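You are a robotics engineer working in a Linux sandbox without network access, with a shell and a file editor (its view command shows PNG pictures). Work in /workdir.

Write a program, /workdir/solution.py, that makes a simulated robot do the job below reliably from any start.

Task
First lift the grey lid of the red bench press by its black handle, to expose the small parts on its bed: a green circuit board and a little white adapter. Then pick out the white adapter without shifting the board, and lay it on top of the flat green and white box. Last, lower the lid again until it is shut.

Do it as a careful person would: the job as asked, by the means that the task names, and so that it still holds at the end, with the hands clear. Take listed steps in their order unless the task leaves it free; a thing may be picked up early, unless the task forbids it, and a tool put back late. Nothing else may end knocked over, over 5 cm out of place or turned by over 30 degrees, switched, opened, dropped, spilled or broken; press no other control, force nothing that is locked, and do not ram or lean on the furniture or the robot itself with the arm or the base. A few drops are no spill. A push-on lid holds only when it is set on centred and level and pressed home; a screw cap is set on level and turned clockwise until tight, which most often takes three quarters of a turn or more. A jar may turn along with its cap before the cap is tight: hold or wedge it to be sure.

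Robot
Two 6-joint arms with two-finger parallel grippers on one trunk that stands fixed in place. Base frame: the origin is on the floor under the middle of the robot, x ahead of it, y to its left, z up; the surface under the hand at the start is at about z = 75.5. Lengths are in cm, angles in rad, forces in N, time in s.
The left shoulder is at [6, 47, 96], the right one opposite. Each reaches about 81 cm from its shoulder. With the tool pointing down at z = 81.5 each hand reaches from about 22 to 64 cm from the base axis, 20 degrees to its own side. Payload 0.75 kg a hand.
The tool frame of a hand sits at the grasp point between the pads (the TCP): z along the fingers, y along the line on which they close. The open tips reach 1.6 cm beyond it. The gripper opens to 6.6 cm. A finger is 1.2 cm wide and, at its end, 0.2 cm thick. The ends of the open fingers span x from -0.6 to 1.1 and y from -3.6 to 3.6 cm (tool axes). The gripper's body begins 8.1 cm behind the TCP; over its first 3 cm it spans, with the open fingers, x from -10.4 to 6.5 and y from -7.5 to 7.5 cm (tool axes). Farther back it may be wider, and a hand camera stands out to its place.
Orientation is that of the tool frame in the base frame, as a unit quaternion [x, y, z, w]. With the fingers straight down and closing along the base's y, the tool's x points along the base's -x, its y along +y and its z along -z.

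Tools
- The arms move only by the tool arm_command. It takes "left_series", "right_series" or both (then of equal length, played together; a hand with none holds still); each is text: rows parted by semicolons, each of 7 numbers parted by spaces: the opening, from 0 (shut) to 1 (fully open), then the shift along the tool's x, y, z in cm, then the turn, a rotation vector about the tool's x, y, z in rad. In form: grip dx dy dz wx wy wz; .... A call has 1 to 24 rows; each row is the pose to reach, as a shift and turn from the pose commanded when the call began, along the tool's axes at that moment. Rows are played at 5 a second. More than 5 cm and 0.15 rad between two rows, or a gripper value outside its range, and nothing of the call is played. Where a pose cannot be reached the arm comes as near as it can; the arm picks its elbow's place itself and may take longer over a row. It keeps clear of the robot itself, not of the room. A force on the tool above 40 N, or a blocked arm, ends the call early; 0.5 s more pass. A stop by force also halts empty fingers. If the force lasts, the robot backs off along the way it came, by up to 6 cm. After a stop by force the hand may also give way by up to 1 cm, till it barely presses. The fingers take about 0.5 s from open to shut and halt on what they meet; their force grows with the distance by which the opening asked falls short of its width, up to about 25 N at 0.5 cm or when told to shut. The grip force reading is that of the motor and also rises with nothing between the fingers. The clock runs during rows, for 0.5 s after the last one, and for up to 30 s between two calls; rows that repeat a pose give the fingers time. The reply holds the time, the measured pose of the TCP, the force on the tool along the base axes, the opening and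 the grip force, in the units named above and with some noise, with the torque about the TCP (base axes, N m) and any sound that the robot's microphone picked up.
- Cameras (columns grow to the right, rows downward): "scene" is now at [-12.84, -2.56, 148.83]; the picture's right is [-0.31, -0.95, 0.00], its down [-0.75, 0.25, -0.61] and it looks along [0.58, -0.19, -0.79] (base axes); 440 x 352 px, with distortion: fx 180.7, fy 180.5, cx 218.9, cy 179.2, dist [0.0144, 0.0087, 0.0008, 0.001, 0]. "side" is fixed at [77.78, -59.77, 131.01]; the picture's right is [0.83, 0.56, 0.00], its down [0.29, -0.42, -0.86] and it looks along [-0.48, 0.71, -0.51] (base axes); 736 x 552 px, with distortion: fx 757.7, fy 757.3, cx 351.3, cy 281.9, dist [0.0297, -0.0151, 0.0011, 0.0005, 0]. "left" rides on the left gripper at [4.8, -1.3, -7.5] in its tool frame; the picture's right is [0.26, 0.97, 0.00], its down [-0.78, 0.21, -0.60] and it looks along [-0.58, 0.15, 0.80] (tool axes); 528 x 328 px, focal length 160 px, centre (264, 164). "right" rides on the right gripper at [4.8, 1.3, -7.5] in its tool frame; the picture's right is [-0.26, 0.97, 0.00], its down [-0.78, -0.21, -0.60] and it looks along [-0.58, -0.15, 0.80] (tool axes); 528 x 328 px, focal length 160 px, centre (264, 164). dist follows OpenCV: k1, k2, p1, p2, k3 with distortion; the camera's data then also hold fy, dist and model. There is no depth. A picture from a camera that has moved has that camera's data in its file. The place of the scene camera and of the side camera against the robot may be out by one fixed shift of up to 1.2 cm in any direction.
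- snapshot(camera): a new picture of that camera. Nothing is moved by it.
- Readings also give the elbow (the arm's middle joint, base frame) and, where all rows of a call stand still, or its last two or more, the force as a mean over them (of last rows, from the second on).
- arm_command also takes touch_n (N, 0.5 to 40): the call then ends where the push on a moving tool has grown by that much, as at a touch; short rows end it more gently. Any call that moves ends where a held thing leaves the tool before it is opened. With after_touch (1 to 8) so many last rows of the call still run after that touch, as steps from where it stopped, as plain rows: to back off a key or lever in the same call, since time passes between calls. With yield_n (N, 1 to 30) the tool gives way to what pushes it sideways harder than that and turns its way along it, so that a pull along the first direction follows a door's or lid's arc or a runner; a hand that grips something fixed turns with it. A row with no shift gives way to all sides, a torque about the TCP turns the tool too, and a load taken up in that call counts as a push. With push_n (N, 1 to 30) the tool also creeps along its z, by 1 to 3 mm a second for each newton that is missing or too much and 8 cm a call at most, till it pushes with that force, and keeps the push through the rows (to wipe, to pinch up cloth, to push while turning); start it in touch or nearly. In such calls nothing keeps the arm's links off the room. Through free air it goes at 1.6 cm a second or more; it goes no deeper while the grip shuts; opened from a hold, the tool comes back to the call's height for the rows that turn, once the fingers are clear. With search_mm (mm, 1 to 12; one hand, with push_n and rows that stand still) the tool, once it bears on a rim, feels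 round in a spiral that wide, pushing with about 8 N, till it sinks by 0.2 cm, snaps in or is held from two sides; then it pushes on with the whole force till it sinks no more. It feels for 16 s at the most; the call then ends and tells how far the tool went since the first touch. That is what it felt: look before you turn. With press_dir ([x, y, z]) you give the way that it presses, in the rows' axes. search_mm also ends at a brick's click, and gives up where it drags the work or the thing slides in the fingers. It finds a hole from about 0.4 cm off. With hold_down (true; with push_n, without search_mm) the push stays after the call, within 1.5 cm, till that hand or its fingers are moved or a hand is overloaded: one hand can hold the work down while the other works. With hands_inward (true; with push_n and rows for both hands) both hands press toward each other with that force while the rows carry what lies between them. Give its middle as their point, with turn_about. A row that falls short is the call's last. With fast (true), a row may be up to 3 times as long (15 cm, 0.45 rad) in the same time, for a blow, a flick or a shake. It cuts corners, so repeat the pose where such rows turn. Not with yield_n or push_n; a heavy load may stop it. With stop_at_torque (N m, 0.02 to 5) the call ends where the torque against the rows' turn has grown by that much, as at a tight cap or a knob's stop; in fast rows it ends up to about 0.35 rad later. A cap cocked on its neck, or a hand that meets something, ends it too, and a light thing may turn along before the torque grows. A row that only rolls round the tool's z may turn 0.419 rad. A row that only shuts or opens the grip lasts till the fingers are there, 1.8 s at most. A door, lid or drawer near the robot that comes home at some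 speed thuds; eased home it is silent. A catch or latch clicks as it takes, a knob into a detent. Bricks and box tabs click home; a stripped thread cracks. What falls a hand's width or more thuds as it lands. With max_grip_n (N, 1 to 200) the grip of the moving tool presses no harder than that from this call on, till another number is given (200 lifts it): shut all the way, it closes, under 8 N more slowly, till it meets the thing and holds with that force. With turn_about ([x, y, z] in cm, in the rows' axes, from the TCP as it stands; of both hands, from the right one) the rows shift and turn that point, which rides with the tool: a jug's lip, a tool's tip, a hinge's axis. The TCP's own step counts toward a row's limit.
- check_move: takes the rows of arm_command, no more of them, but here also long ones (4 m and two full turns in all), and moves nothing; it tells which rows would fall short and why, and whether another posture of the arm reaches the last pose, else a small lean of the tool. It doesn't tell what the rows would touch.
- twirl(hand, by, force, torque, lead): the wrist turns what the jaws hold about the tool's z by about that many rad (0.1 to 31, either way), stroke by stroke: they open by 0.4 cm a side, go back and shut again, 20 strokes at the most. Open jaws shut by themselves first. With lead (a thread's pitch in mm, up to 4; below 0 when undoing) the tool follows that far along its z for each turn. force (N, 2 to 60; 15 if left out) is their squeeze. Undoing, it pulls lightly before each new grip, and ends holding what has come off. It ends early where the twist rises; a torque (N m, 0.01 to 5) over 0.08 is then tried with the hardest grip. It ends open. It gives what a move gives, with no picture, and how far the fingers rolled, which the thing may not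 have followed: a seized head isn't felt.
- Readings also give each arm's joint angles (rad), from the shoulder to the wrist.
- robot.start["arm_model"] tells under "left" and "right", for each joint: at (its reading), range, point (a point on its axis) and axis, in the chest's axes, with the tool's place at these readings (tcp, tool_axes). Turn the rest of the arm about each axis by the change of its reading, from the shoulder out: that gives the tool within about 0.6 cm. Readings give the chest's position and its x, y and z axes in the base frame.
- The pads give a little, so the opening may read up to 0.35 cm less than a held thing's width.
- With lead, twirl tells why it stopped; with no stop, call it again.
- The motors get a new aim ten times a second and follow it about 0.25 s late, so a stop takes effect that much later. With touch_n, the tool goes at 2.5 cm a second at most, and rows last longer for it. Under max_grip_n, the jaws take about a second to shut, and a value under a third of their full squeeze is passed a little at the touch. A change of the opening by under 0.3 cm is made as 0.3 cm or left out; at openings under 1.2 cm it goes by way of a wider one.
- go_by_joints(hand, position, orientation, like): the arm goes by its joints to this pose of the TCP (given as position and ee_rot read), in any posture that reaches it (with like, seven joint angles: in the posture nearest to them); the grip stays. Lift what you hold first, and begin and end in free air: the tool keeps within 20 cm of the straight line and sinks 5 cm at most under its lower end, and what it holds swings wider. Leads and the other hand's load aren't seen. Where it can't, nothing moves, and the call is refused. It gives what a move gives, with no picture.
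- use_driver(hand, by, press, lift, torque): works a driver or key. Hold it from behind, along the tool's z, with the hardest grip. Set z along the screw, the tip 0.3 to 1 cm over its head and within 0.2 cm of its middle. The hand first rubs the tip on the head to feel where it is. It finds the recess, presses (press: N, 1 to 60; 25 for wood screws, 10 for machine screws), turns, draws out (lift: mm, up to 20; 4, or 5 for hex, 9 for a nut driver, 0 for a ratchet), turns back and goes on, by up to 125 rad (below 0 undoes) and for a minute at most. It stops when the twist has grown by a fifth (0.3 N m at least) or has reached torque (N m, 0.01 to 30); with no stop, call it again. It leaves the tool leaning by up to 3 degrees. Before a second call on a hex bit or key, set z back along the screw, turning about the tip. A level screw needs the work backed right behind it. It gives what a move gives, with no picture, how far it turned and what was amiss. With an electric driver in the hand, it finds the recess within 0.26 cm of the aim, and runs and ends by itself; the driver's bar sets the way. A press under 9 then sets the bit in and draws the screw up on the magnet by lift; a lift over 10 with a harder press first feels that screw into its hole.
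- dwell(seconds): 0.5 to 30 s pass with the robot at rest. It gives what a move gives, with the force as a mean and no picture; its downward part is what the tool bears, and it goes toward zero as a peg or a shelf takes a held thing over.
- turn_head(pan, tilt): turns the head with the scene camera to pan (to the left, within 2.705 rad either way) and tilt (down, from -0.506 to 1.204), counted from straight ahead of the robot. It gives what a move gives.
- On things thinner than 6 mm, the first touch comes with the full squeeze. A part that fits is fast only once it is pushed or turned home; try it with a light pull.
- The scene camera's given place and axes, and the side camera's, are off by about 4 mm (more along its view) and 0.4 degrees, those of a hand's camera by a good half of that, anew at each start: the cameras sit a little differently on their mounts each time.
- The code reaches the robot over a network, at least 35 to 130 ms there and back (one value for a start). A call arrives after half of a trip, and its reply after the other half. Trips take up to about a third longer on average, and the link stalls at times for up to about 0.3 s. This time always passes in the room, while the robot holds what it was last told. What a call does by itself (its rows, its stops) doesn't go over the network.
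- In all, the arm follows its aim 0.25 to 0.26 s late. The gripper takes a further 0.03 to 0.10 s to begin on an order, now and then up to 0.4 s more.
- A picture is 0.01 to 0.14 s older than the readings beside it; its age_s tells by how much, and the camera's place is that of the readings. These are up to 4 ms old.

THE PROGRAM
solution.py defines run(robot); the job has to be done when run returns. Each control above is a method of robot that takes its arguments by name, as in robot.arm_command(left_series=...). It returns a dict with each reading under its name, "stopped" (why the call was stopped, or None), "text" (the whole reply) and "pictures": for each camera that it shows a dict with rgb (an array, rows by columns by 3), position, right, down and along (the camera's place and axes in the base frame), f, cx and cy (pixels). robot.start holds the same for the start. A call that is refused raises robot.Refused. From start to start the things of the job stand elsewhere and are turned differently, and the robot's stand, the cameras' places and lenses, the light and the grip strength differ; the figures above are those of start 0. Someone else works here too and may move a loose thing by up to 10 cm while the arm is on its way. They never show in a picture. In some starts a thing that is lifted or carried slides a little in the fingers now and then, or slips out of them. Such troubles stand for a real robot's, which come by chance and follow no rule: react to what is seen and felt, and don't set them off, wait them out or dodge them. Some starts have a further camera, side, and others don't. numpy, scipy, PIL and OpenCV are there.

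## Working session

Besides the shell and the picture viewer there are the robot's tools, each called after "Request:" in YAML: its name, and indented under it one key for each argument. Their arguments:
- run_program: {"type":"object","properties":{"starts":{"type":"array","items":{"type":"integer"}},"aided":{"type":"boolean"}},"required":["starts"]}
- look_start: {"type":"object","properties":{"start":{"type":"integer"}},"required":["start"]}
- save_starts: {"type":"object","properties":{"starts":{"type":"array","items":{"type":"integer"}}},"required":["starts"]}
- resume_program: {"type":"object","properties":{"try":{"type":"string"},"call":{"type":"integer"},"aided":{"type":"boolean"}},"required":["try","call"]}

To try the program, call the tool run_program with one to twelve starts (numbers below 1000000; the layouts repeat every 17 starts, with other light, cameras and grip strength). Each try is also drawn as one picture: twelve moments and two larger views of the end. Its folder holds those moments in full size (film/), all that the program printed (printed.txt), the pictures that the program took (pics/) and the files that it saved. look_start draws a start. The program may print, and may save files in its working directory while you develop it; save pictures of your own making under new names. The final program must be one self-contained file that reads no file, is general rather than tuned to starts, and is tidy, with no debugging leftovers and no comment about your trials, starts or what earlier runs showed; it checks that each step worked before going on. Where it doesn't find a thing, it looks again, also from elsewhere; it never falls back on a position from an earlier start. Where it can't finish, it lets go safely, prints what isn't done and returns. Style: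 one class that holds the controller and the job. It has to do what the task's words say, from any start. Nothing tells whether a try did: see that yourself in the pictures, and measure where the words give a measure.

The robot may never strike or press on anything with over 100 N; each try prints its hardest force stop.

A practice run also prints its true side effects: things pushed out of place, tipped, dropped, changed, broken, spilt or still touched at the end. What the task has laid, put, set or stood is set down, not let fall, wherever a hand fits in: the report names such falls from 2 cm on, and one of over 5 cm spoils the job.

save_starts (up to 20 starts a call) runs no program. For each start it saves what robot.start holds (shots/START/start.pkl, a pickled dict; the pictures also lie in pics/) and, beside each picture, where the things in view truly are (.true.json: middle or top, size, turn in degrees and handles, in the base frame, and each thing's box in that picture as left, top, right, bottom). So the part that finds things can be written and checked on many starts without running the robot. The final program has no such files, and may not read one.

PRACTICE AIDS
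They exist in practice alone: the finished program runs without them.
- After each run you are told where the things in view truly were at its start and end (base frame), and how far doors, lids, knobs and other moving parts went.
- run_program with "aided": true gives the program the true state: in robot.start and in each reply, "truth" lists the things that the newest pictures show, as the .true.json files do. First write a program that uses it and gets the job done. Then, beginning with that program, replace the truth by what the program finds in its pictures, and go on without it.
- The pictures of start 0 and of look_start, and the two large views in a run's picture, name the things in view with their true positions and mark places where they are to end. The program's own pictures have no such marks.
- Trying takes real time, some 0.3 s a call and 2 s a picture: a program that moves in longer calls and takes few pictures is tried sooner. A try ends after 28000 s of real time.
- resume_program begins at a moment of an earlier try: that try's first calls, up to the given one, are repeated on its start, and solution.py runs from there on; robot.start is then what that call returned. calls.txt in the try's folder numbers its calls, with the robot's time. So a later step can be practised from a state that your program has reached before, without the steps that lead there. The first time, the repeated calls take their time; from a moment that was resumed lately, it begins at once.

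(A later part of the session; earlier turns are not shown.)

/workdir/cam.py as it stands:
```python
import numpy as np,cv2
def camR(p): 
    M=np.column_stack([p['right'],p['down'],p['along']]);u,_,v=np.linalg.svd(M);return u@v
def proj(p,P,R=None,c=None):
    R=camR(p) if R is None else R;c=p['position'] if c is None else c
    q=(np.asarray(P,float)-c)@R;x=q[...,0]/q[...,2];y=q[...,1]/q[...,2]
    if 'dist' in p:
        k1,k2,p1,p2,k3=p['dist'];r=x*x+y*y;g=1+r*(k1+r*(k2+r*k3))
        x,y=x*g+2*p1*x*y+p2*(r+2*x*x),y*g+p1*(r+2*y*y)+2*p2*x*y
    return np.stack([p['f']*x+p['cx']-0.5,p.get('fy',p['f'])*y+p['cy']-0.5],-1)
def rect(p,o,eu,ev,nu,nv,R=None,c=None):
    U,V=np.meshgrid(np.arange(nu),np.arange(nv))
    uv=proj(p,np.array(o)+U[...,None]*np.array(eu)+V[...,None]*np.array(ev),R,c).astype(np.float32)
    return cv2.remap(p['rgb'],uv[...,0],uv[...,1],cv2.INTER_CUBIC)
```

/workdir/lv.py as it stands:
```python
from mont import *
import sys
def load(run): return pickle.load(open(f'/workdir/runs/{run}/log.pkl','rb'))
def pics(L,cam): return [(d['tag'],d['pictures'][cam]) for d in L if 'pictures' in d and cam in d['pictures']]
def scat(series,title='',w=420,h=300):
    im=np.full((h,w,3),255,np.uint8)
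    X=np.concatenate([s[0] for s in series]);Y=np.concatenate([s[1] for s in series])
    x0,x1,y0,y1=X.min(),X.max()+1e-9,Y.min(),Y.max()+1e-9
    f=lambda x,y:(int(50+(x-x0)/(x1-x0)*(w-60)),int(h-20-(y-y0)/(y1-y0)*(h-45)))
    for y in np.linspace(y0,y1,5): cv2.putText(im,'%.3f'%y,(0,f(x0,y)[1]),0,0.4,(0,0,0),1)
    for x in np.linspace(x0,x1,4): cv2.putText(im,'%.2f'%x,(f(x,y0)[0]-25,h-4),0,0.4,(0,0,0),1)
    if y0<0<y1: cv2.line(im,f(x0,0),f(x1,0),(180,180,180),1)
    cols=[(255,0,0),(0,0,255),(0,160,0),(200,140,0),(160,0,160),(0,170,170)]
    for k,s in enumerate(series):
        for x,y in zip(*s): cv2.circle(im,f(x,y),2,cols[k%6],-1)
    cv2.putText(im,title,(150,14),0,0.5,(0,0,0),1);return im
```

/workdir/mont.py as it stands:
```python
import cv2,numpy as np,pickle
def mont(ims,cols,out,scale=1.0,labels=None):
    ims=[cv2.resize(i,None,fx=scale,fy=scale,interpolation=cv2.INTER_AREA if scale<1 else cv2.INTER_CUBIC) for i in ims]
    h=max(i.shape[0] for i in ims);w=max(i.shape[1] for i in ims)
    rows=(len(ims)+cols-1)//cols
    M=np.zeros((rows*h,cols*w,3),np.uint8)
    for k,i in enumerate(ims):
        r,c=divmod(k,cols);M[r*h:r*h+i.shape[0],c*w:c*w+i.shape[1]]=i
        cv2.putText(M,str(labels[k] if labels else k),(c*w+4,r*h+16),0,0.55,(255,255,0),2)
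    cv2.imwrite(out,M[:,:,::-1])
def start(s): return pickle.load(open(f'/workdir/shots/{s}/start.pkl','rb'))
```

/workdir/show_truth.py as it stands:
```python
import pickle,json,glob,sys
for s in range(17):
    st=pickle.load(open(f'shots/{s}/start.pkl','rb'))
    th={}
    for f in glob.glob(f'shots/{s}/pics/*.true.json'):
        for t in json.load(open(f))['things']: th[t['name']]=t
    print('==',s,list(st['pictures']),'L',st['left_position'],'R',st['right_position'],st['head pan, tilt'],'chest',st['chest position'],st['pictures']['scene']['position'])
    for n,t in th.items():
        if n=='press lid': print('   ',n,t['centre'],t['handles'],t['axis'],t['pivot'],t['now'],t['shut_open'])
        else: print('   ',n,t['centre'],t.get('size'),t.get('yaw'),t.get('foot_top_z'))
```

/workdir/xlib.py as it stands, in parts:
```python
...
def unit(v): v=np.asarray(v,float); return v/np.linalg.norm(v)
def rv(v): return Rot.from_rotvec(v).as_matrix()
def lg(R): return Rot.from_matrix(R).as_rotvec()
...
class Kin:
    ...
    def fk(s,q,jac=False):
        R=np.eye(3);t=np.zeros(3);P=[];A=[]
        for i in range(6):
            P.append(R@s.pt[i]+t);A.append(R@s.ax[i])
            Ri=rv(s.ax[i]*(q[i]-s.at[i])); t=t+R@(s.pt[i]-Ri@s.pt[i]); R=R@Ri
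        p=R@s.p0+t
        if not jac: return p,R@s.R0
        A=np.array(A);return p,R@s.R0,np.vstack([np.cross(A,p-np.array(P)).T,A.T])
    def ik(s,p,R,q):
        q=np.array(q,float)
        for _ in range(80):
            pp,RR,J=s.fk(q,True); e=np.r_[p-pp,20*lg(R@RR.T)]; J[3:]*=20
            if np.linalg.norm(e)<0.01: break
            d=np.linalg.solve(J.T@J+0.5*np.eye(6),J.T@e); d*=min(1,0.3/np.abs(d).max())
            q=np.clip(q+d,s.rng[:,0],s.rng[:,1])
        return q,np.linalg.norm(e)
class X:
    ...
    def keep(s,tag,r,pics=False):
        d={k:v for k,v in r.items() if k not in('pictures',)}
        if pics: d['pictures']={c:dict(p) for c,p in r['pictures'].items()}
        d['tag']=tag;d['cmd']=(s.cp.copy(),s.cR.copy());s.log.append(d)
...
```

```bash
cd /workdir
cat > vis.py <<'E'
import numpy as np,cv2
from scipy.ndimage import map_coordinates
from xlib import rv,lg,unit
from cam import proj,camR
G=dict(bx0=-10.3,bx1=0.8,by=10.0,bz=-2.1,mx0=-9.7,mx1=-1.0,my=9.0,px=0.75,py0=9.0,py1=9.8,pz=0.7,cx=-11.6,cy0=-9.3,cy1=-4.7,cz=-2.0,
 lx1=0.6,lxm=-2.2,lx0=-9.3,ly=8.6,lyi=6.3,lyc=4.65,lt=0.6,lb=-0.6,hx=-8.2,hz=3.6,hy=4.0,hr=0.47,hb=1.2,ax0=-8.6,ax1=-2.4,ay=4.2,az=-0.8)
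DESK,RED,DARK,GREY,BLACK=range(5)
TOP=np.array([[150,120,85],[135,55,50],[45,45,48],[150,150,152],[25,25,25]],float)
def model(g):
    base=[((g['bx0'],-g['by'],-3.7),(g['bx1'],g['by'],g['bz']),RED),((g['mx0'],-g['my'],g['bz']),(g['mx1'],g['my'],-1.7),DARK),
      ((-g['px'],g['py0'],g['bz']),(g['px'],g['py1'],g['pz']),RED),((-g['px'],-g['py1'],g['bz']),(g['px'],-g['py0'],g['pz']),RED),
      ((g['cx'],g['cy0'],-3.7),(g['bx0'],g['cy1'],g['cz']),DARK)]
    lid=[((g['lxm'],-g['ly'],g['lb']),(g['lx1'],g['ly'],g['lt']),GREY),((g['lx0'],-g['lyc'],g['lb']),(g['lxm'],g['lyc'],g['lt']),GREY),
      ((g['lx0'],g['lyi'],g['lb']),(g['lxm'],g['ly'],g['lt']),GREY),((g['lx0'],-g['ly'],g['lb']),(g['lxm'],-g['lyi'],g['lt']),GREY)]
    b=g['hb'];h=[(g['hy'],g['lt'])]+[(g['hy']-b+b*np.cos(t),g['hz']-b+b*np.sin(t)) for t in np.linspace(0,np.pi/2,4)]
    h=h+[(-y,z) for y,z in h[::-1]]
    return base,lid,np.array([(g['hx'],y,z) for y,z in h]),g['hr']
def lidR(th): return rv([0,th,0])
def cast(M,th,o,D):
    base,lid,bow,r=M;L=lidR(th)
    best=np.full(len(D),np.inf);mat=np.zeros(len(D),int);nor=np.tile([0,0,1.],(len(D),1))
    for boxes,Q in ((base,np.eye(3)),(lid,L)):
        oo=o@Q;d=D@Q;d=np.where(np.abs(d)<1e-9,1e-9,d)
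        for lo,hi,m in boxes:
            t1=(np.array(lo)-oo)/d;t2=(np.array(hi)-oo)/d;tn=np.minimum(t1,t2);a=tn.argmax(1);tn=tn.max(1)
            hit=(tn<np.maximum(t1,t2).min(1))&(tn>0)&(tn<best)
            best[hit]=tn[hit];mat[hit]=m;nor[hit]=-Q.T[a[hit]]*np.sign(d[hit,a[hit]])[:,None]
    B=bow@L.T
    for a,b in zip(B[:-1],B[1:]):
        n=np.linalg.norm(b-a);u=(b-a)/n;w=a-o;du=D@u
        s=np.clip((du*(D@w)-u@w)/np.maximum(1-du**2,1e-9),0,n);P=w+s[:,None]*u;t=(P*D).sum(1)
        hit=((P*P).sum(1)-t*t<r*r)&(t>0)&(t-r<best);best[hit]=t[hit]-r;mat[hit]=BLACK;nor[hit]=[0,0,1]
    return best,mat,nor
def samples(M,th,o,counts=None,step=0.3):
    base,lid,bow,r=M;L=lidR(th);P=[];T=[];on=[];cn=[]
    def add(a,b,Q,flag):
        n=counts[len(cn)] if counts is not None else int(np.linalg.norm(b-a)/step);cn.append(n)
        P.append((a+(b-a)*((np.arange(n)+0.5)/max(n,1))[:,None])@Q.T);T.append(np.tile(Q@unit(b-a),(n,1)));on.append(np.full(n,flag))
    for boxes,Q,flag in ((base,np.eye(3),0),(lid,L,1)):
        for lo,hi,m in boxes:
            c=np.array([lo,hi])
            for k in range(3):
                for i in (0,1):
                    for j in (0,1):
                        a=np.zeros(3);a[(k+1)%3]=c[i,(k+1)%3];a[(k+2)%3]=c[j,(k+2)%3];b=a.copy();a[k]=lo[k];b[k]=hi[k];add(a,b,Q,flag)
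    for a,b in zip(bow[:-1],bow[1:]):
        u=unit(b-a);w=o@L-a;w=w-u*(w@u);d=np.linalg.norm(w);w/=d;n=np.cross(u,w)
        for s in (1,-1):
            off=r*(w*r/d+s*n*np.sqrt(max(1-(r/d)**2,0)));add(a+off,b+off,L,1)
    return np.vstack(P),np.vstack(T),np.concatenate(on),cn
FING=np.array([(0.9,0,1.7),(-0.8,0,1.7),(0.9,0.4,1.7),(-2.4,0,-6.2),(2.9,0.3,-5.0),(2.9,2.6,-5.0),(1.5,1.6,-2.5),(2.7,2.6,-6.6),(-2.4,2.6,-6.2),(2.7,0.3,-6.6)])
def finger_mask(p,gap,side=1):
    m=np.zeros(p['rgb'].shape[:2],np.uint8)
    Rc=np.array([[-0.2559*side,0.9667,0],[-0.7758,-0.2053*side,-0.5966],[-0.5768,-0.1527*side,0.8025]]).T;c=np.array([4.77,1.26*side,-7.55])
    for s in (1,-1):
        V=(FING+[0,gap/2,0])*[1,s,1];uv=np.clip(proj(p,V,Rc,c),-3000,3000)
        cv2.fillConvexPoly(m,cv2.convexHull(uv.astype(np.int32)),1)
    m[300:]=1
    return cv2.dilate(m,np.ones((7,7),np.uint8))>0
def edges(p,M,th,R,c,mask=None,sep=2.2):
    """visible model edge samples; R,c camera in press frame"""
    P,T,on,cn=samples(M,th,c);idx=np.arange(len(P))
    z=(P-c)@R[:,2];uv=proj(p,P,R,c);H,W=p['rgb'].shape[:2]
    ok=(z>2)&(uv[:,0]>3)&(uv[:,0]<W-4)&(uv[:,1]>3)&(uv[:,1]<H-4)
    if mask is not None: ok[ok]&=~mask[uv[ok,1].astype(int),uv[ok,0].astype(int)]
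    P,T,on,uv,idx=P[ok],T[ok],on[ok],uv[ok],idx[ok]
    V=P-c;d=np.linalg.norm(V,axis=1);N=np.cross(V,T);N/=np.linalg.norm(N,axis=1)[:,None]
    t=proj(p,P+0.02*T,R,c)-uv;n=np.stack([-t[:,1],t[:,0]],1)/np.linalg.norm(t,axis=1)[:,None]
    k=((proj(p,P+0.02*N,R,c)-uv)*n).sum(1)/0.02;N=N/k[:,None]
    col=[];dep=[]
    for s in (-sep,-0.15,0.15,sep):
        D=V+s*N;t_,m,no=cast(M,th,c,D/np.linalg.norm(D,axis=1)[:,None]);col.append(TOP[m]*(0.55+0.45*no[:,2:3]));dep.append(t_)
    dc=col[2]-col[1]
    ok=(np.minimum(dep[1],dep[2])>d-0.7)&(np.linalg.norm(dc,axis=1)>30)&(np.abs(col[0]-col[1]).sum(1)<15)&(np.abs(col[3]-col[2]).sum(1)<15)
    return dict(P=P[ok],on=on[ok],uv=uv[ok],n=n[ok],dc=dc[ok]/np.linalg.norm(dc[ok],axis=1)[:,None],idx=idx[ok],cn=cn,T=T[ok])
def profile(img,uv,n,dc,rng):
    s=np.arange(-rng-1,rng+1.01,0.5);t=np.stack([-n[:,1],n[:,0]],1);f=0
    for a in (-1,0,1):
        X=((uv+a*t)[:,None]+s[None,:,None]*n[:,None]).astype(np.float32)
        f=f+(cv2.remap(img,X[...,0],X[...,1],cv2.INTER_CUBIC,borderMode=cv2.BORDER_REPLICATE)*dc[:,None]).sum(2)/3
    return s[1:-1],f[:,2:]-f[:,:-2]
def match(img,E,rng):
    s,g=profile(img,E['uv'],E['n'],E['dc'],rng)
    pk=(g[:,1:-1]>=g[:,:-2])&(g[:,1:-1]>g[:,2:])
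    sc=np.where(pk,np.sqrt(np.maximum(g[:,1:-1],0))*np.exp(-0.5*(s[1:-1]/rng)**2),0);k=sc.argmax(1)+1;i=np.arange(len(k))
    a,b,cc=g[i,k-1],g[i,k],g[i,k+1]
    off=s[k]+0.25*(a-cc)/np.minimum(a-2*b+cc,-1e-6)
    w=np.where(sc.max(1)>0,np.clip((b-3)/15,0,1),0)
    return np.where(w>0,off,0),w
def fit(p,M,th,R,c,mask=None,rngs=(6,4,3,2,2),sig=(1.0,0.08,0.01),pivot=None):
    img=p['rgb'].astype(np.float32);x=np.zeros(7);R0,c0,th0=R,c,th;pv=c if pivot is None else pivot
    W0=np.diag(np.r_[[1/sig[0]**2]*3,[1/sig[1]**2]*3,1/sig[2]**2])
    def pose(x): Q=rv(x[3:6]);return Q@R0,pv+Q@(c0-pv)+x[:3],th0+x[6]
    for rng in rngs:
        R,c,th=pose(x);E=edges(p,M,th,R,c,mask)
        if len(E['P'])<20: return None
        off,w=match(img,E,rng)
        def f(y):
            R_,c_,t_=pose(y);P=np.where(E['on'][:,None]==1,E['P']@lidR(t_-th).T,E['P']);return (proj(p,P,R_,c_)*E['n']).sum(1)
        f0=f(x);J=np.stack([(f(x+1e-4*e)-f0)/1e-4 for e in np.eye(7)],1);dx=np.zeros(7)
        for it in range(8):
            r=off-J@dx;sc=max(rng*0.7**it,0.6);ww=w/(1+(r/sc)**2)**2/4
            A=J.T@(J*ww[:,None])+W0;dx=np.linalg.solve(A,J.T@(ww*off)-W0@x)
        x=x+dx
    R,c,th=pose(x);r=off-J@dx
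    return dict(R=R,c=c,th=th,x=x,q=np.mean((np.abs(r)<0.8)&(w>0.2)),n=len(r),rms=np.sqrt(np.sum(ww*r*r)/ww.sum()),cov=np.linalg.inv(A))
def coarse(p,M,th,R,c,mask=None,span=3.0,step=0.25,yaws=(-0.06,-0.03,0,0.03,0.06)):
    img=cv2.GaussianBlur(p['rgb'].astype(np.float32),(0,0),1.3);gx=cv2.Sobel(img,-1,1,0)/8;gy=cv2.Sobel(img,-1,0,1)/8
    nm=np.sqrt((gx**2+gy**2).sum(2,keepdims=True))+5;gx/=nm;gy/=nm
    if mask is not None: gx[mask]=0;gy[mask]=0
    E=edges(p,M,th,R,c,None);a=np.arange(-span,span+1e-6,step);S=np.stack(np.meshgrid(a,a,[0.]),-1).reshape(-1,3)
    best=(-1,);ctr=np.array([-5,0,0]);k=slice(None,None,2)
    for yw in yaws:
        Q=rv([0,0,yw]);uv=proj(p,((E['P'][k]-ctr)@Q.T+ctr)[None]+S[:,None],R,c).astype(np.float32)
        sc=((cv2.remap(gx,uv[...,0],uv[...,1],1)*E['n'][k,0,None]+cv2.remap(gy,uv[...,0],uv[...,1],1)*E['n'][k,1,None])*E['dc'][k]).sum(2).mean(1)
        i=sc.argmax()
        if sc[i]>best[0]: best=(sc[i],Q.T@R,Q.T@(c-ctr-S[i])+ctr)
    return best
def overlay(p,M,th,R,c,mask=None,sc=3,pad=20):
    E=edges(p,M,th,R,c,mask);im=cv2.resize(p['rgb'],None,fx=sc,fy=sc,interpolation=cv2.INTER_CUBIC)
    for u,v in (E['uv']+0.5)*sc-0.5: cv2.circle(im,(int(round(u)),int(round(v))),1,(0,255,255),-1)
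    lo=np.maximum(E['uv'].min(0)*sc-pad,0).astype(int);hi=(E['uv'].max(0)*sc+pad).astype(int)
    return im[lo[1]:hi[1],lo[0]:hi[0]]
E
cat > an3.py <<'E'
from lv import *;from vis import *;import vis,time,json
from xlib import Rot
np.set_printoptions(precision=2,suppress=True,linewidth=150)
M=model(G);th=np.radians(-0.7);V=[];ims=[]
for run,piv in (('004_start2',(53.7,-3.5,79.2)),('004_start4',(63.7,-13.5,79.2))):
    L=load(run)
    for i,d in enumerate(L):
        if d['tag']!='right': continue
        p=d['pictures']['right'];m=finger_mask(p,6.6);t0=time.time()
        s,R,c=coarse(p,M,th,camR(p),p['position']-piv,m);F=fit(p,M,th,R,c,m,sig=(2,0.1,0.001),pivot=np.array([-5,0,0.]))
        V.append((p,m,F,run,L[i-1],np.array(piv)))
        if len(V)%8==1:
            print(round(s,2),F['q'].round(2),F['n'],F['rms'].round(2),F['c']+piv-p['position'],np.degrees(lg(F['R']@camR(p).T)),round(time.time()-t0,2))
            pp=dict(p);pp['rgb']=p['rgb'].copy();pp['rgb'][m,2]+=60
            ims.append(overlay(pp,M,th,F['R'],F['c'],m,pad=60)[:480,:620])
for s in range(17):
    p=start(s)['pictures']['side'];piv=np.array([t for t in json.load(open(f'shots/{s}/pics/000_side.true.json'))['things'] if t['name']=='press lid'][0]['pivot'])
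    sc,R,c=coarse(p,M,th,camR(p),p['position']-piv,None,2,0.1,(0,));F=fit(p,M,th,R,c,None,sig=(1,0.007,0.001));V.append((p,None,F,'side',None,piv))
pickle.dump(V,open('views.pkl','wb'))
print([v[2]['q'].round(2).item() for v in V])
mont(ims[:6],3,'v/a.png')
E
python3 an3.py
```

```text
0.32 0.44 504 0.32 [ 0.4  -3.61 -0.86] [ 0.2  -2.3   8.24] 0.22
0.27 0.49 397 0.21 [ 0.25 -1.49  1.36] [-3.78 -0.08  5.73] 0.19
0.3 0.57 458 0.26 [-0.07 -0.11 -0.22] [-4.13 -1.84  5.6 ] 0.21
0.29 0.63 567 0.3 [ 0.27 -0.18 -0.65] [-5.37 -1.41  5.52] 0.26
0.38 0.67 382 0.31 [-1.5   1.11  0.45] [ 1.45 -2.25 -3.46] 0.18
0.23 0.62 666 0.31 [-0.64  0.93  0.21] [ 2.63 -1.38 -2.87] 0.24
0.45 0.63 539 0.33 [-0.75  0.34 -0.03] [ 0.34 -1.15 -5.01] 0.23
0.59 0.88 262 0.21 [-1.02  0.49  0.17] [-0.42 -1.53 -4.86] 0.19
[0.44, 0.63, 0.5, 0.45, 0.52, 0.37, 0.48, 0.4, 0.49, 0.24, 0.84, 0.45, 0.47, 0.33, 0.61, 0.63, 0.57, 0.4, 0.55, 0.6, 0.58, 0.58, 0.36, 0.4, 0.63, 0.66, 0.5, 0.3, 0.26, 0.82, 0.41, 0.44, 0.67, 0.56, 0.62, 0.59, 0.67, 0.39, 0.54, 0.37, 0.62, 0.8, 0.5, 0.48, 0.46, 0.37, 0.77, 0.6, 0.63, 0.57, 0.62, 0.85, 0.83, 0.67, 0.69, 0.83, 0.88, 0.62, 0.64, 0.63, 0.7, 0.73, 0.7, 0.59, 0.71, 0.68, 0.81, 0.64, 0.67, 0.67, 0.65, 0.66, 0.74, 0.62, 0.67]
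```

View /workdir/v/a.png

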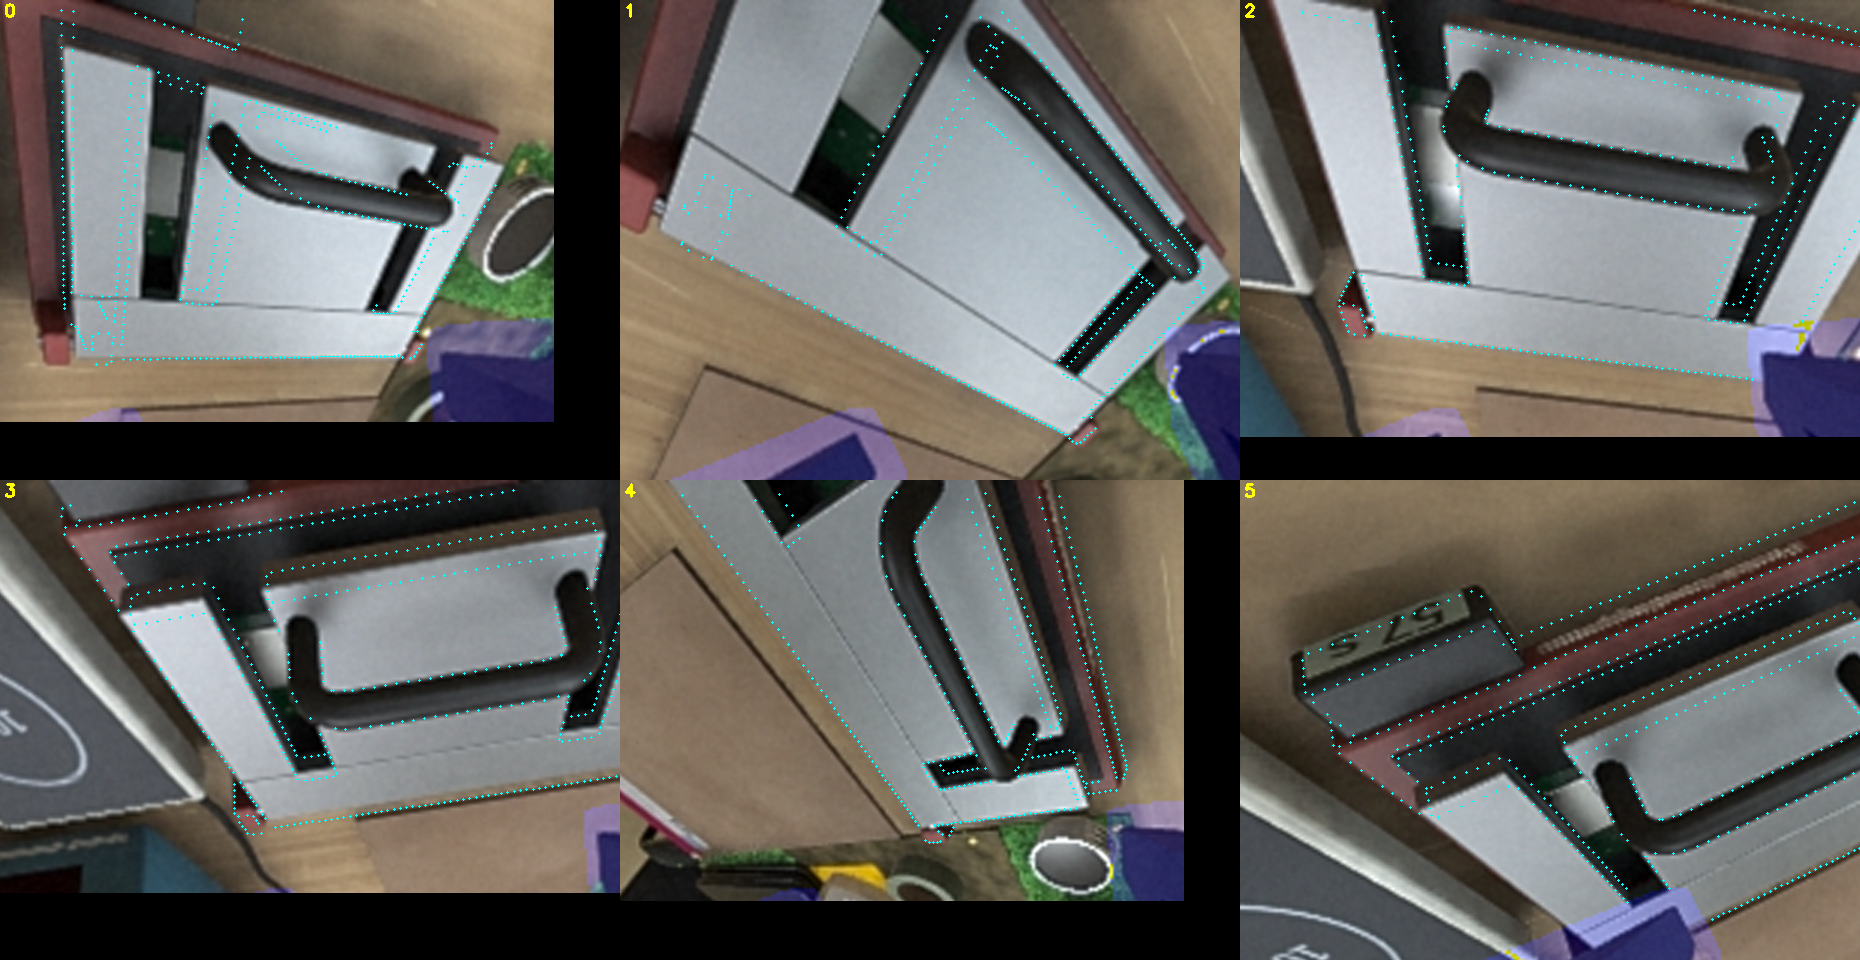

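```bash
cd /workdir; cat > ba.py <<'E'
from lv import *;from vis import *;import json
np.set_printoptions(precision=2,suppress=True,linewidth=150)
def ba(g,V,keys,rng):
    M=model(g);S=np.eye(len(keys))/0.5**2*1.0;b=np.zeros(len(keys))
    for v in V:
        p,m,F=v[:3];R,c,th=F['R'],F['c'],F['th'];E=edges(p,M,th,R,c,m)
        off,w=match(p['rgb'].astype(np.float32),E,rng);w=w/(1+(off/(rng*0.4))**2)**2
        pr=lambda P,R=R,c=c:(proj(p,P,R,c)*E['n']).sum(1);f0=pr(E['P'])
        Jg=np.stack([(pr(samples(model({**g,k:g[k]+1e-3}),th,c,E['cn'])[0][E['idx']])-f0)/1e-3 for k in keys],1)
        Jp=[(pr(E['P'],R,c+1e-3*e)-f0)/1e-3 for e in np.eye(3)]+[(pr(E['P'],rv(1e-4*e)@R,c)-f0)/1e-4 for e in np.eye(3)]
        if th>0.1: Jp.append((pr(np.where(E['on'][:,None]==1,E['P']@lidR(1e-4).T,E['P']))-f0)/1e-4)
        Jp=np.stack(Jp,1);A=np.linalg.inv(Jp.T@(Jp*w[:,None])+1e-3*np.eye(Jp.shape[1]));B=Jg.T@(Jp*w[:,None])
        S+=Jg.T@(Jg*w[:,None])-B@A@B.T;b+=Jg.T@(w*off)-B@A@(Jp.T@(w*off))
    d=np.linalg.solve(S,b);return {**g,**{k:g[k]+x for k,x in zip(keys,d)}}
def refit(g,V,rngs=(3,2,2)):
    M=model(g)
    for v in V:
        p,m,F=v[:3];F2=fit(p,M,F['th'],F['R'],F['c'],m,rngs=rngs,sig=(2,0.1,0.001 if F['th']<0.1 else 0.1),pivot=np.array([-5,0,0.]))
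        if F2: F.update(F2)
if __name__=='__main__':
    V=pickle.load(open('views.pkl','rb'));g=dict(G);g.update(lb=-0.4,lt=0.4,lx0=-9.4,lx1=0.4,lxm=-2.4)
    keys=[k for k in g if k not in('by','hx','hz','ax0','ax1','ay','az')]
    S=[v for v in V if v[3]=='side']
    for it in range(4):
        refit(g,S);g=ba(g,S,keys,4-0.5*it)
    print({k:round(float(x),2) for k,x in g.items()},np.mean([v[2]['q'] for v in S]))
    for it in range(2):
        M=model(g)
        for v in V:
            if v[3]=='side': continue
            p,m,F=v[:3];C=[F]
            for Q in ([0,0,0],[0.06,0,0],[-0.06,0,0]):
                s,R,c=coarse(p,M,F['th'],rv(Q)@camR(p),p['position']-v[5],m,3.0,0.3,np.arange(-0.15,0.16,0.05));C.append(fit(p,M,F['th'],R,c,m,sig=(2,0.1,0.001),pivot=np.array([-5,0,0.])))
            F.update(max(C,key=lambda f:f['q']))
        for k in range(3):
            S=[v for v in V if v[2]['q']>0.5];g=ba(g,S,keys,3-0.5*k);refit(g,V)
        print({k:round(float(x),2) for k,x in g.items()},[v[2]['q'].round(2).item() for v in V])
    pickle.dump((g,V),open('ba.pkl','wb'))
E
time python3 ba.py
```

```text
{'bx0': -10.12, 'bx1': 0.84, 'by': 10.0, 'bz': -2.14, 'mx0': -9.48, 'mx1': -0.73, 'my': 9.02, 'px': 0.77, 'py0': 9.01, 'py1': 9.9, 'pz': 0.48, 'cx': -11.54, 'cy0': -9.5, 'cy1': -4.58, 'cz': -2.14, 'lx1': 0.5, 'lxm': -2.26, 'lx0': -9.44, 'ly': 8.69, 'lyi': 6.36, 'lyc': 4.69, 'lt': 0.33, 'lb': -0.67, 'hx': -8.2, 'hz': 3.6, 'hy': 4.02, 'hr': 0.48, 'hb': 1.18, 'ax0': -8.6, 'ax1': -2.4, 'ay': 4.2, 'az': -0.8} 0.7901681626364955
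{'bx0': -10.17, 'bx1': 0.78, 'by': 10.0, 'bz': -2.17, 'mx0': -9.54, 'mx1': -0.78, 'my': 9.0, 'px': 0.75, 'py0': 8.96, 'py1': 9.87, 'pz': 0.48, 'cx': -11.57, 'cy0': -9.47, 'cy1': -4.55, 'cz': -2.15, 'lx1': 0.47, 'lxm': -2.28, 'lx0': -9.47, 'ly': 8.7, 'lyi': 6.32, 'lyc': 4.7, 'lt': 0.32, 'lb': -0.66, 'hx': -8.2, 'hz': 3.6, 'hy': 4.01, 'hr': 0.47, 'hb': 1.12, 'ax0': -8.6, 'ax1': -2.4, 'ay': 4.2, 'az': -0.8} [0.89, 0.88, 0.91, 0.5, 0.85, 0.93, 0.88, 0.85, 0.49, 0.78, 0.93, 0.94, 0.93, 0.64, 0.82, 0.76, 0.94, 0.58, 0.78, 0.77, 0.88, 0.88, 0.93, 0.92, 0.86, 0.84, 0.8, 0.79, 0.81, 0.94, 0.86, 0.91, 0.9, 0.83, 0.86, 0.84, 0.9, 0.84, 0.88, 0.83, 0.77, 0.91, 0.83, 0.91, 0.89, 0.72, 0.91, 0.89, 0.85, 0.81, 0.9, 0.89, 0.92, 0.93, 0.9, 0.95, 0.96, 0.74, 0.85, 0.72, 0.86, 0.81, 0.8, 0.69, 0.8, 0.85, 0.89, 0.86, 0.77, 0.76, 0.83, 0.78, 0.83, 0.76, 0.73]
{'bx0': -10.17, 'bx1': 0.77, 'by': 10.0, 'bz': -2.17, 'mx0': -9.54, 'mx1': -0.86, 'my': 9.0, 'px': 0.75, 'py0': 8.96, 'py1': 9.86, 'pz': 0.47, 'cx': -11.57, 'cy0': -9.47, 'cy1': -4.55, 'cz': -2.15, 'lx1': 0.47, 'lxm': -2.28, 'lx0': -9.47, 'ly': 8.7, 'lyi': 6.32, 'lyc': 4.7, 'lt': 0.32, 'lb': -0.66, 'hx': -8.2, 'hz': 3.6, 'hy': 4.01, 'hr': 0.47, 'hb': 1.12, 'ax0': -8.6, 'ax1': -2.4, 'ay': 4.2, 'az': -0.8} [0.89, 0.89, 0.9, 0.5, 0.85, 0.93, 0.88, 0.86, 0.51, 0.78, 0.93, 0.94, 0.93, 0.95, 0.82, 0.77, 0.94, 0.58, 0.78, 0.77, 0.88, 0.89, 0.93, 0.92, 0.86, 0.85, 0.8, 0.79, 0.81, 0.94, 0.86, 0.92, 0.9, 0.83, 0.86, 0.84, 0.9, 0.84, 0.87, 0.83, 0.77, 0.92, 0.83, 0.91, 0.9, 0.72, 0.91, 0.89, 0.85, 0.8, 0.91, 0.89, 0.92, 0.93, 0.9, 0.95, 0.96, 0.74, 0.86, 0.72, 0.86, 0.81, 0.8, 0.69, 0.79, 0.85, 0.88, 0.86, 0.78, 0.76, 0.83, 0.77, 0.83, 0.76, 0.73]
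real	2m20.453s
user	2m16.735s
sys	0m6.311s
```

```bash
cd /workdir; cat > an4.py <<'E'
from ba import *
from xlib import *
from scipy.optimize import least_squares
g,V=pickle.load(open('ba.pkl','rb'))
keys=[k for k in g if k not in('by','hx','ax0','ax1','ay','az')]
S=[v for v in V if v[2]['q']>0.7]
for k in range(3): g=ba(g,S,keys,2);refit(g,S,(2,2))
print({k:round(float(x),2) for k,x in g.items()})
pickle.dump((g,V),open('ba.pkl','wb'))
E
cat > an5.py <<'E'
from ba import *
from xlib import *
from scipy.optimize import least_squares
g,V=pickle.load(open('ba.pkl','rb'))
for run,s in (('004_start2',2),('004_start4',4)):
    K=Kin(start(s)['arm_model']['right']);D=[]
    for p,m,F,r,d,piv in V:
        if r!=run or F['q']<0.75: continue
        pr=np.array(d['right_position']);Rr=Rot.from_quat(d['right_ee_rot']).as_matrix();q=np.array(d['right_joint angles'])[K.k]
        Q=F['R']@camR(p).T;pt=F['c']+piv+Q@(pr-p['position'])
        D.append((q,pr,Rr,pt-pr,lg(Q),F['cov']))
        if len(D)%3==1: print(q,pt-pr,np.degrees(lg(Q)),'tool',Rr.T@(pt-pr),np.degrees(Rr.T@lg(Q)))
    def res(x,mode):
        o=[]
        for q,pr,Rr,dp,dr,cov in D:
            p,R,J=K.fk(q,True);dq=x[:6].copy()
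            if mode>=2: dq+=x[15:21]*J[2]/50
            e=J@dq if mode else np.zeros(6)
            e[:3]+=R@x[6:9]+x[12:15];e[3:]+=R@x[9:12]
            o.append(np.r_[dp-e[:3],np.degrees(dr-e[3:])*0.3])
        return np.r_[np.concatenate(o),x[:6]*0.5,x[6:9]*0.1,x[9:12]*0.5,x[12:15]*1,x[15:]*0.5]
    for mode in (0,1,2):
        r=least_squares(res,np.zeros(21),args=(mode,));e=r.fun[:6*len(D)].reshape(-1,6);x=r.x
        print(mode,'rms',e.std(0)/[1,1,1,.3,.3,.3],'dq',np.degrees(x[:6]),'t',x[6:9],'r',np.degrees(x[9:12]),'w',x[12:15],'flex',np.degrees(x[15:]))
E
python3 an4.py; python3 an5.py
```

```text
{'bx0': -10.16, 'bx1': 0.77, 'by': 10.0, 'bz': -2.13, 'mx0': -9.54, 'mx1': -0.85, 'my': 9.01, 'px': 0.75, 'py0': 8.97, 'py1': 9.87, 'pz': 0.52, 'cx': -11.57, 'cy0': -9.48, 'cy1': -4.55, 'cz': -2.11, 'lx1': 0.46, 'lxm': -2.28, 'lx0': -9.47, 'ly': 8.71, 'lyi': 6.33, 'lyc': 4.71, 'lt': 0.37, 'lb': -0.61, 'hx': -8.2, 'hz': 3.67, 'hy': 4.01, 'hr': 0.47, 'hb': 1.13, 'ax0': -8.6, 'ax1': -2.4, 'ay': 4.2, 'az': -0.8}
[0.63 0.41 1.52 0.39 0.75 0.02] [-0.06  0.31 -0.92] [-4.55 -2.36  6.11] tool [ 0.32 -0.05  0.92] [ 2.32  2.17 -7.31]
[ 0.92  0.49  1.37 -0.25  0.93 -0.48] [ 0.23  0.15 -0.66] [-5.21 -2.02  5.6 ] tool [-0.03  0.04  0.72] [ 1.03  2.63 -7.4 ]
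[ 0.62  0.62  1.32  0.52  0.89 -0.01] [-0.21  0.2  -1.26] [-3.32 -2.86  6.04] tool [ 0.43 -0.34  1.17] [ 2.51  1.67 -6.83]
[ 0.79  0.52  1.34  0.09  0.88 -0.78] [-0.04  0.14 -1.08] [-4.49 -2.73  5.79] tool [0.24 0.28 1.02] [ 0.59  2.89 -7.24]
[ 1.15  0.65  1.28 -0.75  1.01 -0.07] [ 1.18  0.04 -0.74] [-3.73  0.51  6.34] tool [-0.02 -0.43  1.32] [-0.69 -1.18 -7.25]
[ 1.03  0.45  1.69 -0.81  0.59  0.16] [ 0.51  0.2  -0.72] [-4.53 -1.42  6.05] tool [0.01 0.04 0.9 ] [-0.37 -0.1  -7.68]
[ 1.12  0.72  1.06 -0.67  1.2   1.1 ] [ 0.46  0.24 -0.42] [-5.29 -1.68  4.71] tool [-0.17  0.25  0.59] [ 1.82 -1.82 -6.81]
[ 1.02  0.52  1.46 -0.67  0.84  1.37] [ 0.39  0.36 -0.47] [-5.42 -2.02  5.25] tool [-0.03  0.31  0.64] [ 1.23 -1.41 -7.59]
[ 0.94  0.43  1.57 -0.43  0.68  1.14] [ 0.28  0.3  -0.68] [-5.1  -2.33  5.61] tool [0.1  0.13 0.78] [ 1.62 -0.62 -7.74]
0 rms [0.2  0.16 0.22 1.07 1.21 0.71] dq [0. 0. 0. 0. 0. 0.] t [0.09 0.04 0.91] r [ 1.18  0.88 -7.33] w [-0.08 -0.01 -0.04] flex [0. 0. 0. 0. 0. 0.]
1 rms [0.17 0.08 0.1  0.62 0.66 0.37] dq [ 0.57  0.2   0.78 -2.61  0.16 -2.51] t [0.03 0.15 0.62] r [ 0.    0.15 -2.51] w [0.28 0.26 0.3 ] flex [0. 0. 0. 0. 0. 0.]
2 rms [0.17 0.1  0.09 0.46 0.61 0.35] dq [ 0.59  0.37  3.86 -2.69 -0.37 -2.52] t [0.04 0.12 0.84] r [ 0.06  0.07 -2.52] w [0.31 0.33 0.34] flex [ 0.    0.49  3.93 -2.88 -5.87 -0.07]
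[ 0.34  0.64  1.27  0.6   0.96 -1.47] [-0.08  0.06 -0.22] [ 0.23 -0.81 -4.67] tool [0.07 0.11 0.21] [3.24 0.25 3.46]
[ 0.63  0.41  1.58 -0.06  0.58 -0.81] [-0.33  0.73  0.31] [ 2.82 -1.27 -2.74] tool [-0.79  0.28 -0.2 ] [ 2.1  -1.54  3.22]
[ 0.44  0.38  1.61  0.36  0.62 -0.17] [-0.01  0.27  0.24] [ 1.68 -1.11 -3.73] tool [-0.18  0.3  -0.09] [ 0.79 -2.56  3.29]
[ 0.47  0.36  1.63  0.26  0.62 -0.49] [-0.07  0.36  0.31] [ 1.77 -1.24 -3.58] tool [-0.34  0.3  -0.15] [ 1.6  -2.07  3.27]
[ 0.76  0.64  1.22 -0.39  0.93 -0.61] [-0.46  0.85  0.05] [ 3.65 -1.83 -1.94] tool [-0.85  0.4  -0.23] [ 1.88 -2.33  3.39]
[ 0.59  0.35  1.7  -0.01  0.52 -0.88] [-0.28  0.68  0.44] [ 2.63 -1.3  -2.9 ] tool [-0.78  0.17 -0.29] [ 2.18 -1.31  3.25]
[ 0.46  0.48  1.73  0.82  0.39 -1.65] [-0.09 -0.24  0.05] [ 0.56 -0.36 -4.31] tool [ 0.18  0.01 -0.19] [2.71 0.82 3.32]
[ 0.39  0.81  0.8   0.35  1.36 -1.21] [-0.17  0.29 -0.23] [ 0.48 -1.61 -4.53] tool [-0.18  0.18  0.32] [ 3.2 -0.4  3.6]
[ 0.67  0.7   1.08 -0.27  1.03  0.03] [-0.26  0.8   0.04] [ 2.89 -1.95 -2.53] tool [-0.38  0.74 -0.12] [ 0.16 -2.6   3.43]
0 rms [0.12 0.23 0.24 1.48 0.58 1.  ] dq [0. 0. 0. 0. 0. 0.] t [-0.01  0.12 -0.78] r [ 1.1  -1.42  3.39] w [ 0.15  0.63 -0.52] flex [0. 0. 0. 0. 0. 0.]
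1 rms [0.06 0.07 0.07 0.13 0.21 0.09] dq [ 0.47 -0.04  0.39 -0.41 -3.1   2.02] t [0.01 0.11 0.01] r [0.23 0.23 2.02] w [-0.56 -0.17 -0.04] flex [0. 0. 0. 0. 0. 0.]
2 rms [0.06 0.07 0.04 0.19 0.21 0.08] dq [ 0.47 -1.58  2.69 -0.38 -3.17  2.02] t [0.01 0.1  0.09] r [0.28 0.1  2.02] w [-0.42 -0.09 -0.08] flex [-0.   -0.96  2.49 -1.65 -0.87 -0.03]
```

```bash
cd /workdir
cat > an6.py <<'E'
from lv import *
from xlib import *
np.set_printoptions(precision=3,suppress=True,linewidth=150)
S=[[] for _ in range(6)]
for run,s in (('004_start2',2),('004_start4',4),('003_start6',6)):
    L=[d for d in load(run) if 'right_position' in d][1:];K=Kin(start(s)['arm_model']['right'])
    Q=np.array([np.array(d['right_joint angles'])[K.k] for d in L]);C=np.array([K.ik(*d['cmd'],q)[0] for d,q in zip(L,Q)])
    T=np.array([K.fk(q,True)[2].T@np.r_[np.array(d['right_wrist_force'])/100,d['right_ft_torque']] for d,q in zip(L,Q)])
    for j in range(6): S[j].append(((Q-C)[:,j],T[:,j]))
mont([scat(S[j],'tau vs err j%d'%j) for j in range(6)],3,'v/a.png')
E
python3 an6.py
```

```text
(no output)
```

View /workdir/v/a.png

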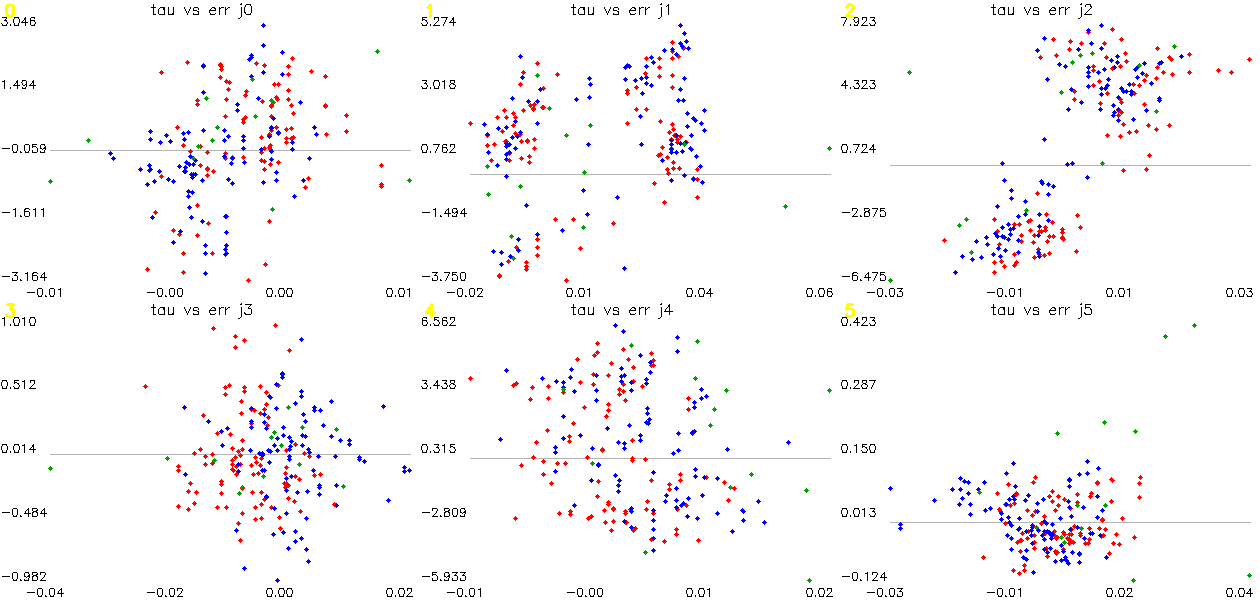

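```bash
cd /workdir; cat > an7.py <<'E'
from lv import *;from vis import *;from xlib import *
from scipy.optimize import least_squares
np.set_printoptions(precision=3,suppress=True,linewidth=150)
# outline per finger: back of upper edge, upper tip corner, lower tip corner, back of lower edge ; (x, y beyond pad, z)
def outline(x,k): 
    a=x[6*k:6*k+6];return np.array([(a[0],0.7,-0.4),(a[1],0.1,a[2]),(a[3],0.0,a[4]),(a[5],0,-3.0)])
def pts(x,side,gap=6.6):
    P=[];T=[]
    for k,s in enumerate((-side,side)):
        O=(outline(x,k)+[0,gap/2,0])*[1,s,1]
        for a,b,n in zip(O[:-1],O[1:],(14,6,14)):
            P.append(a+(b-a)*np.linspace(0.15,0.85,n)[:,None]);T.append(np.tile(unit(b-a)*s,(n,1)))
    return np.vstack(P),np.vstack(T)
x=np.array([1.2,0.7,1.5,-0.3,1.5,-1.6]*2)
D=[]
for s in range(17):
    st=start(s)
    for h,side in (('right',1),('left',-1)):
        p=st['pictures'][h];R=Rot.from_quat(st[h+'_ee_rot']).as_matrix()
        D.append(dict(p=p,side=side,R=R.T@camR(p),c=R.T@(p['position']-st[h+'_position']),t=np.zeros(6),gap=st[h+'_finger_gap']))
def pr(x,d,t): return proj(d['p'],pts(x,d['side'],d['gap'])[0],rv(t[3:])@d['R'],d['c']+t[:3])
for rng in (9,7,5,3,2,2,2):
    S=np.eye(12)*4;b=np.zeros(12);keep=[]
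    for d in D:
        P,T=pts(x,d['side'],d['gap']);uv=pr(x,d,d['t']);t=proj(d['p'],P+0.01*T,rv(d['t'][3:])@d['R'],d['c']+d['t'][:3])-uv
        n=np.stack([-t[:,1],t[:,0]],1)/np.linalg.norm(t,axis=1)[:,None]
        off,w=match(d['p']['rgb'].astype(np.float32),dict(uv=uv,n=n,dc=np.ones((len(n),3))/3**.5),rng);w=w/(1+(off/(0.5*rng))**2)**2
        Jg=np.stack([((pr(x+1e-3*e,d,d['t'])-uv)*n).sum(1)/1e-3 for e in np.eye(12)],1);Jp=np.stack([((pr(x,d,d['t']+1e-4*e)-uv)*n).sum(1)/1e-4 for e in np.eye(6)],1)
        W0=np.diag([1/0.25**2]*3+[1/0.004**2]*3);A=np.linalg.inv(Jp.T@(Jp*w[:,None])+W0);B=Jg.T@(Jp*w[:,None]);g=Jp.T@(w*off)-W0@d['t']
        S+=Jg.T@(Jg*w[:,None])-B@A@B.T;b+=Jg.T@(w*off)-B@A@g;keep.append((A,B,g));d['q']=np.mean((np.abs(off)<0.7)&(w>0.2))
    dx=np.linalg.solve(S,b);x=x+dx
    for d,(A,B,g) in zip(D,keep): d['t']=d['t']+A@(g-B.T@dx)
print(x.reshape(2,6));T=np.array([d['t'][:3] for d in D]);print(T[::2].mean(0),T[::2].std(0),T[1::2].mean(0),T[1::2].std(0),[round(float(d['q']),2) for d in D]);print(T[4],T[8],T[12])
ims=[]
for d in D[:4]:
    im=cv2.resize(d['p']['rgb'],None,fx=3,fy=3,interpolation=cv2.INTER_CUBIC)
    for u,v in (pr(x,d,d['t'])+0.5)*3-0.5: cv2.circle(im,(int(round(u)),int(round(v))),1,(0,255,255),-1)
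    ims.append(im[300:720,420:1170])
mont(ims,2,'v/a.png')
# deck front edge
for s,z in ((3,83.3),):
    for cam in ('scene','side'):
        p=start(s)['pictures'][cam];im=rect(p,[10,0,z],[0.1,0,0],[0,0.1,0],150,20).mean((0,2));print(cam,10+0.1*np.argsort(-np.abs(np.diff(im)))[:12:2])
E
python3 an7.py
```

```text
[[ 1.298  0.801  1.657 -0.127  1.461 -1.076]
 [ 1.337  0.671  2.063 -0.186  1.638 -0.563]]
[0.019 0.018 0.031] [0.186 0.1   0.22 ] [-0.019  0.014 -0.029] [0.126 0.095 0.216] [0.99, 0.96, 0.82, 0.99, 0.96, 0.96, 0.93, 0.9, 0.97, 0.99, 0.82, 0.99, 0.91, 1.0, 0.87, 0.93, 0.81, 0.99, 0.65, 0.99, 0.93, 0.97, 0.97, 0.93, 0.88, 0.94, 0.99, 0.88, 0.97, 1.0, 0.81, 1.0, 0.97, 0.97]
[-0.038  0.075  0.33 ] [-0.073  0.049  0.115] [-0.156  0.116  0.033]Traceback (most recent call last):
  File "/workdir/an7.py", line 43, in <module>
    p=start(s)['pictures'][cam];im=rect(p,[10,0,z],[0.1,0,0],[0,0.1,0],150,20).mean((0,2));print(cam,10+0.1*np.argsort(-np.abs(np.diff(im)))[:12:2])
                                   ^^^^
NameError: name 'rect' is not defined
```

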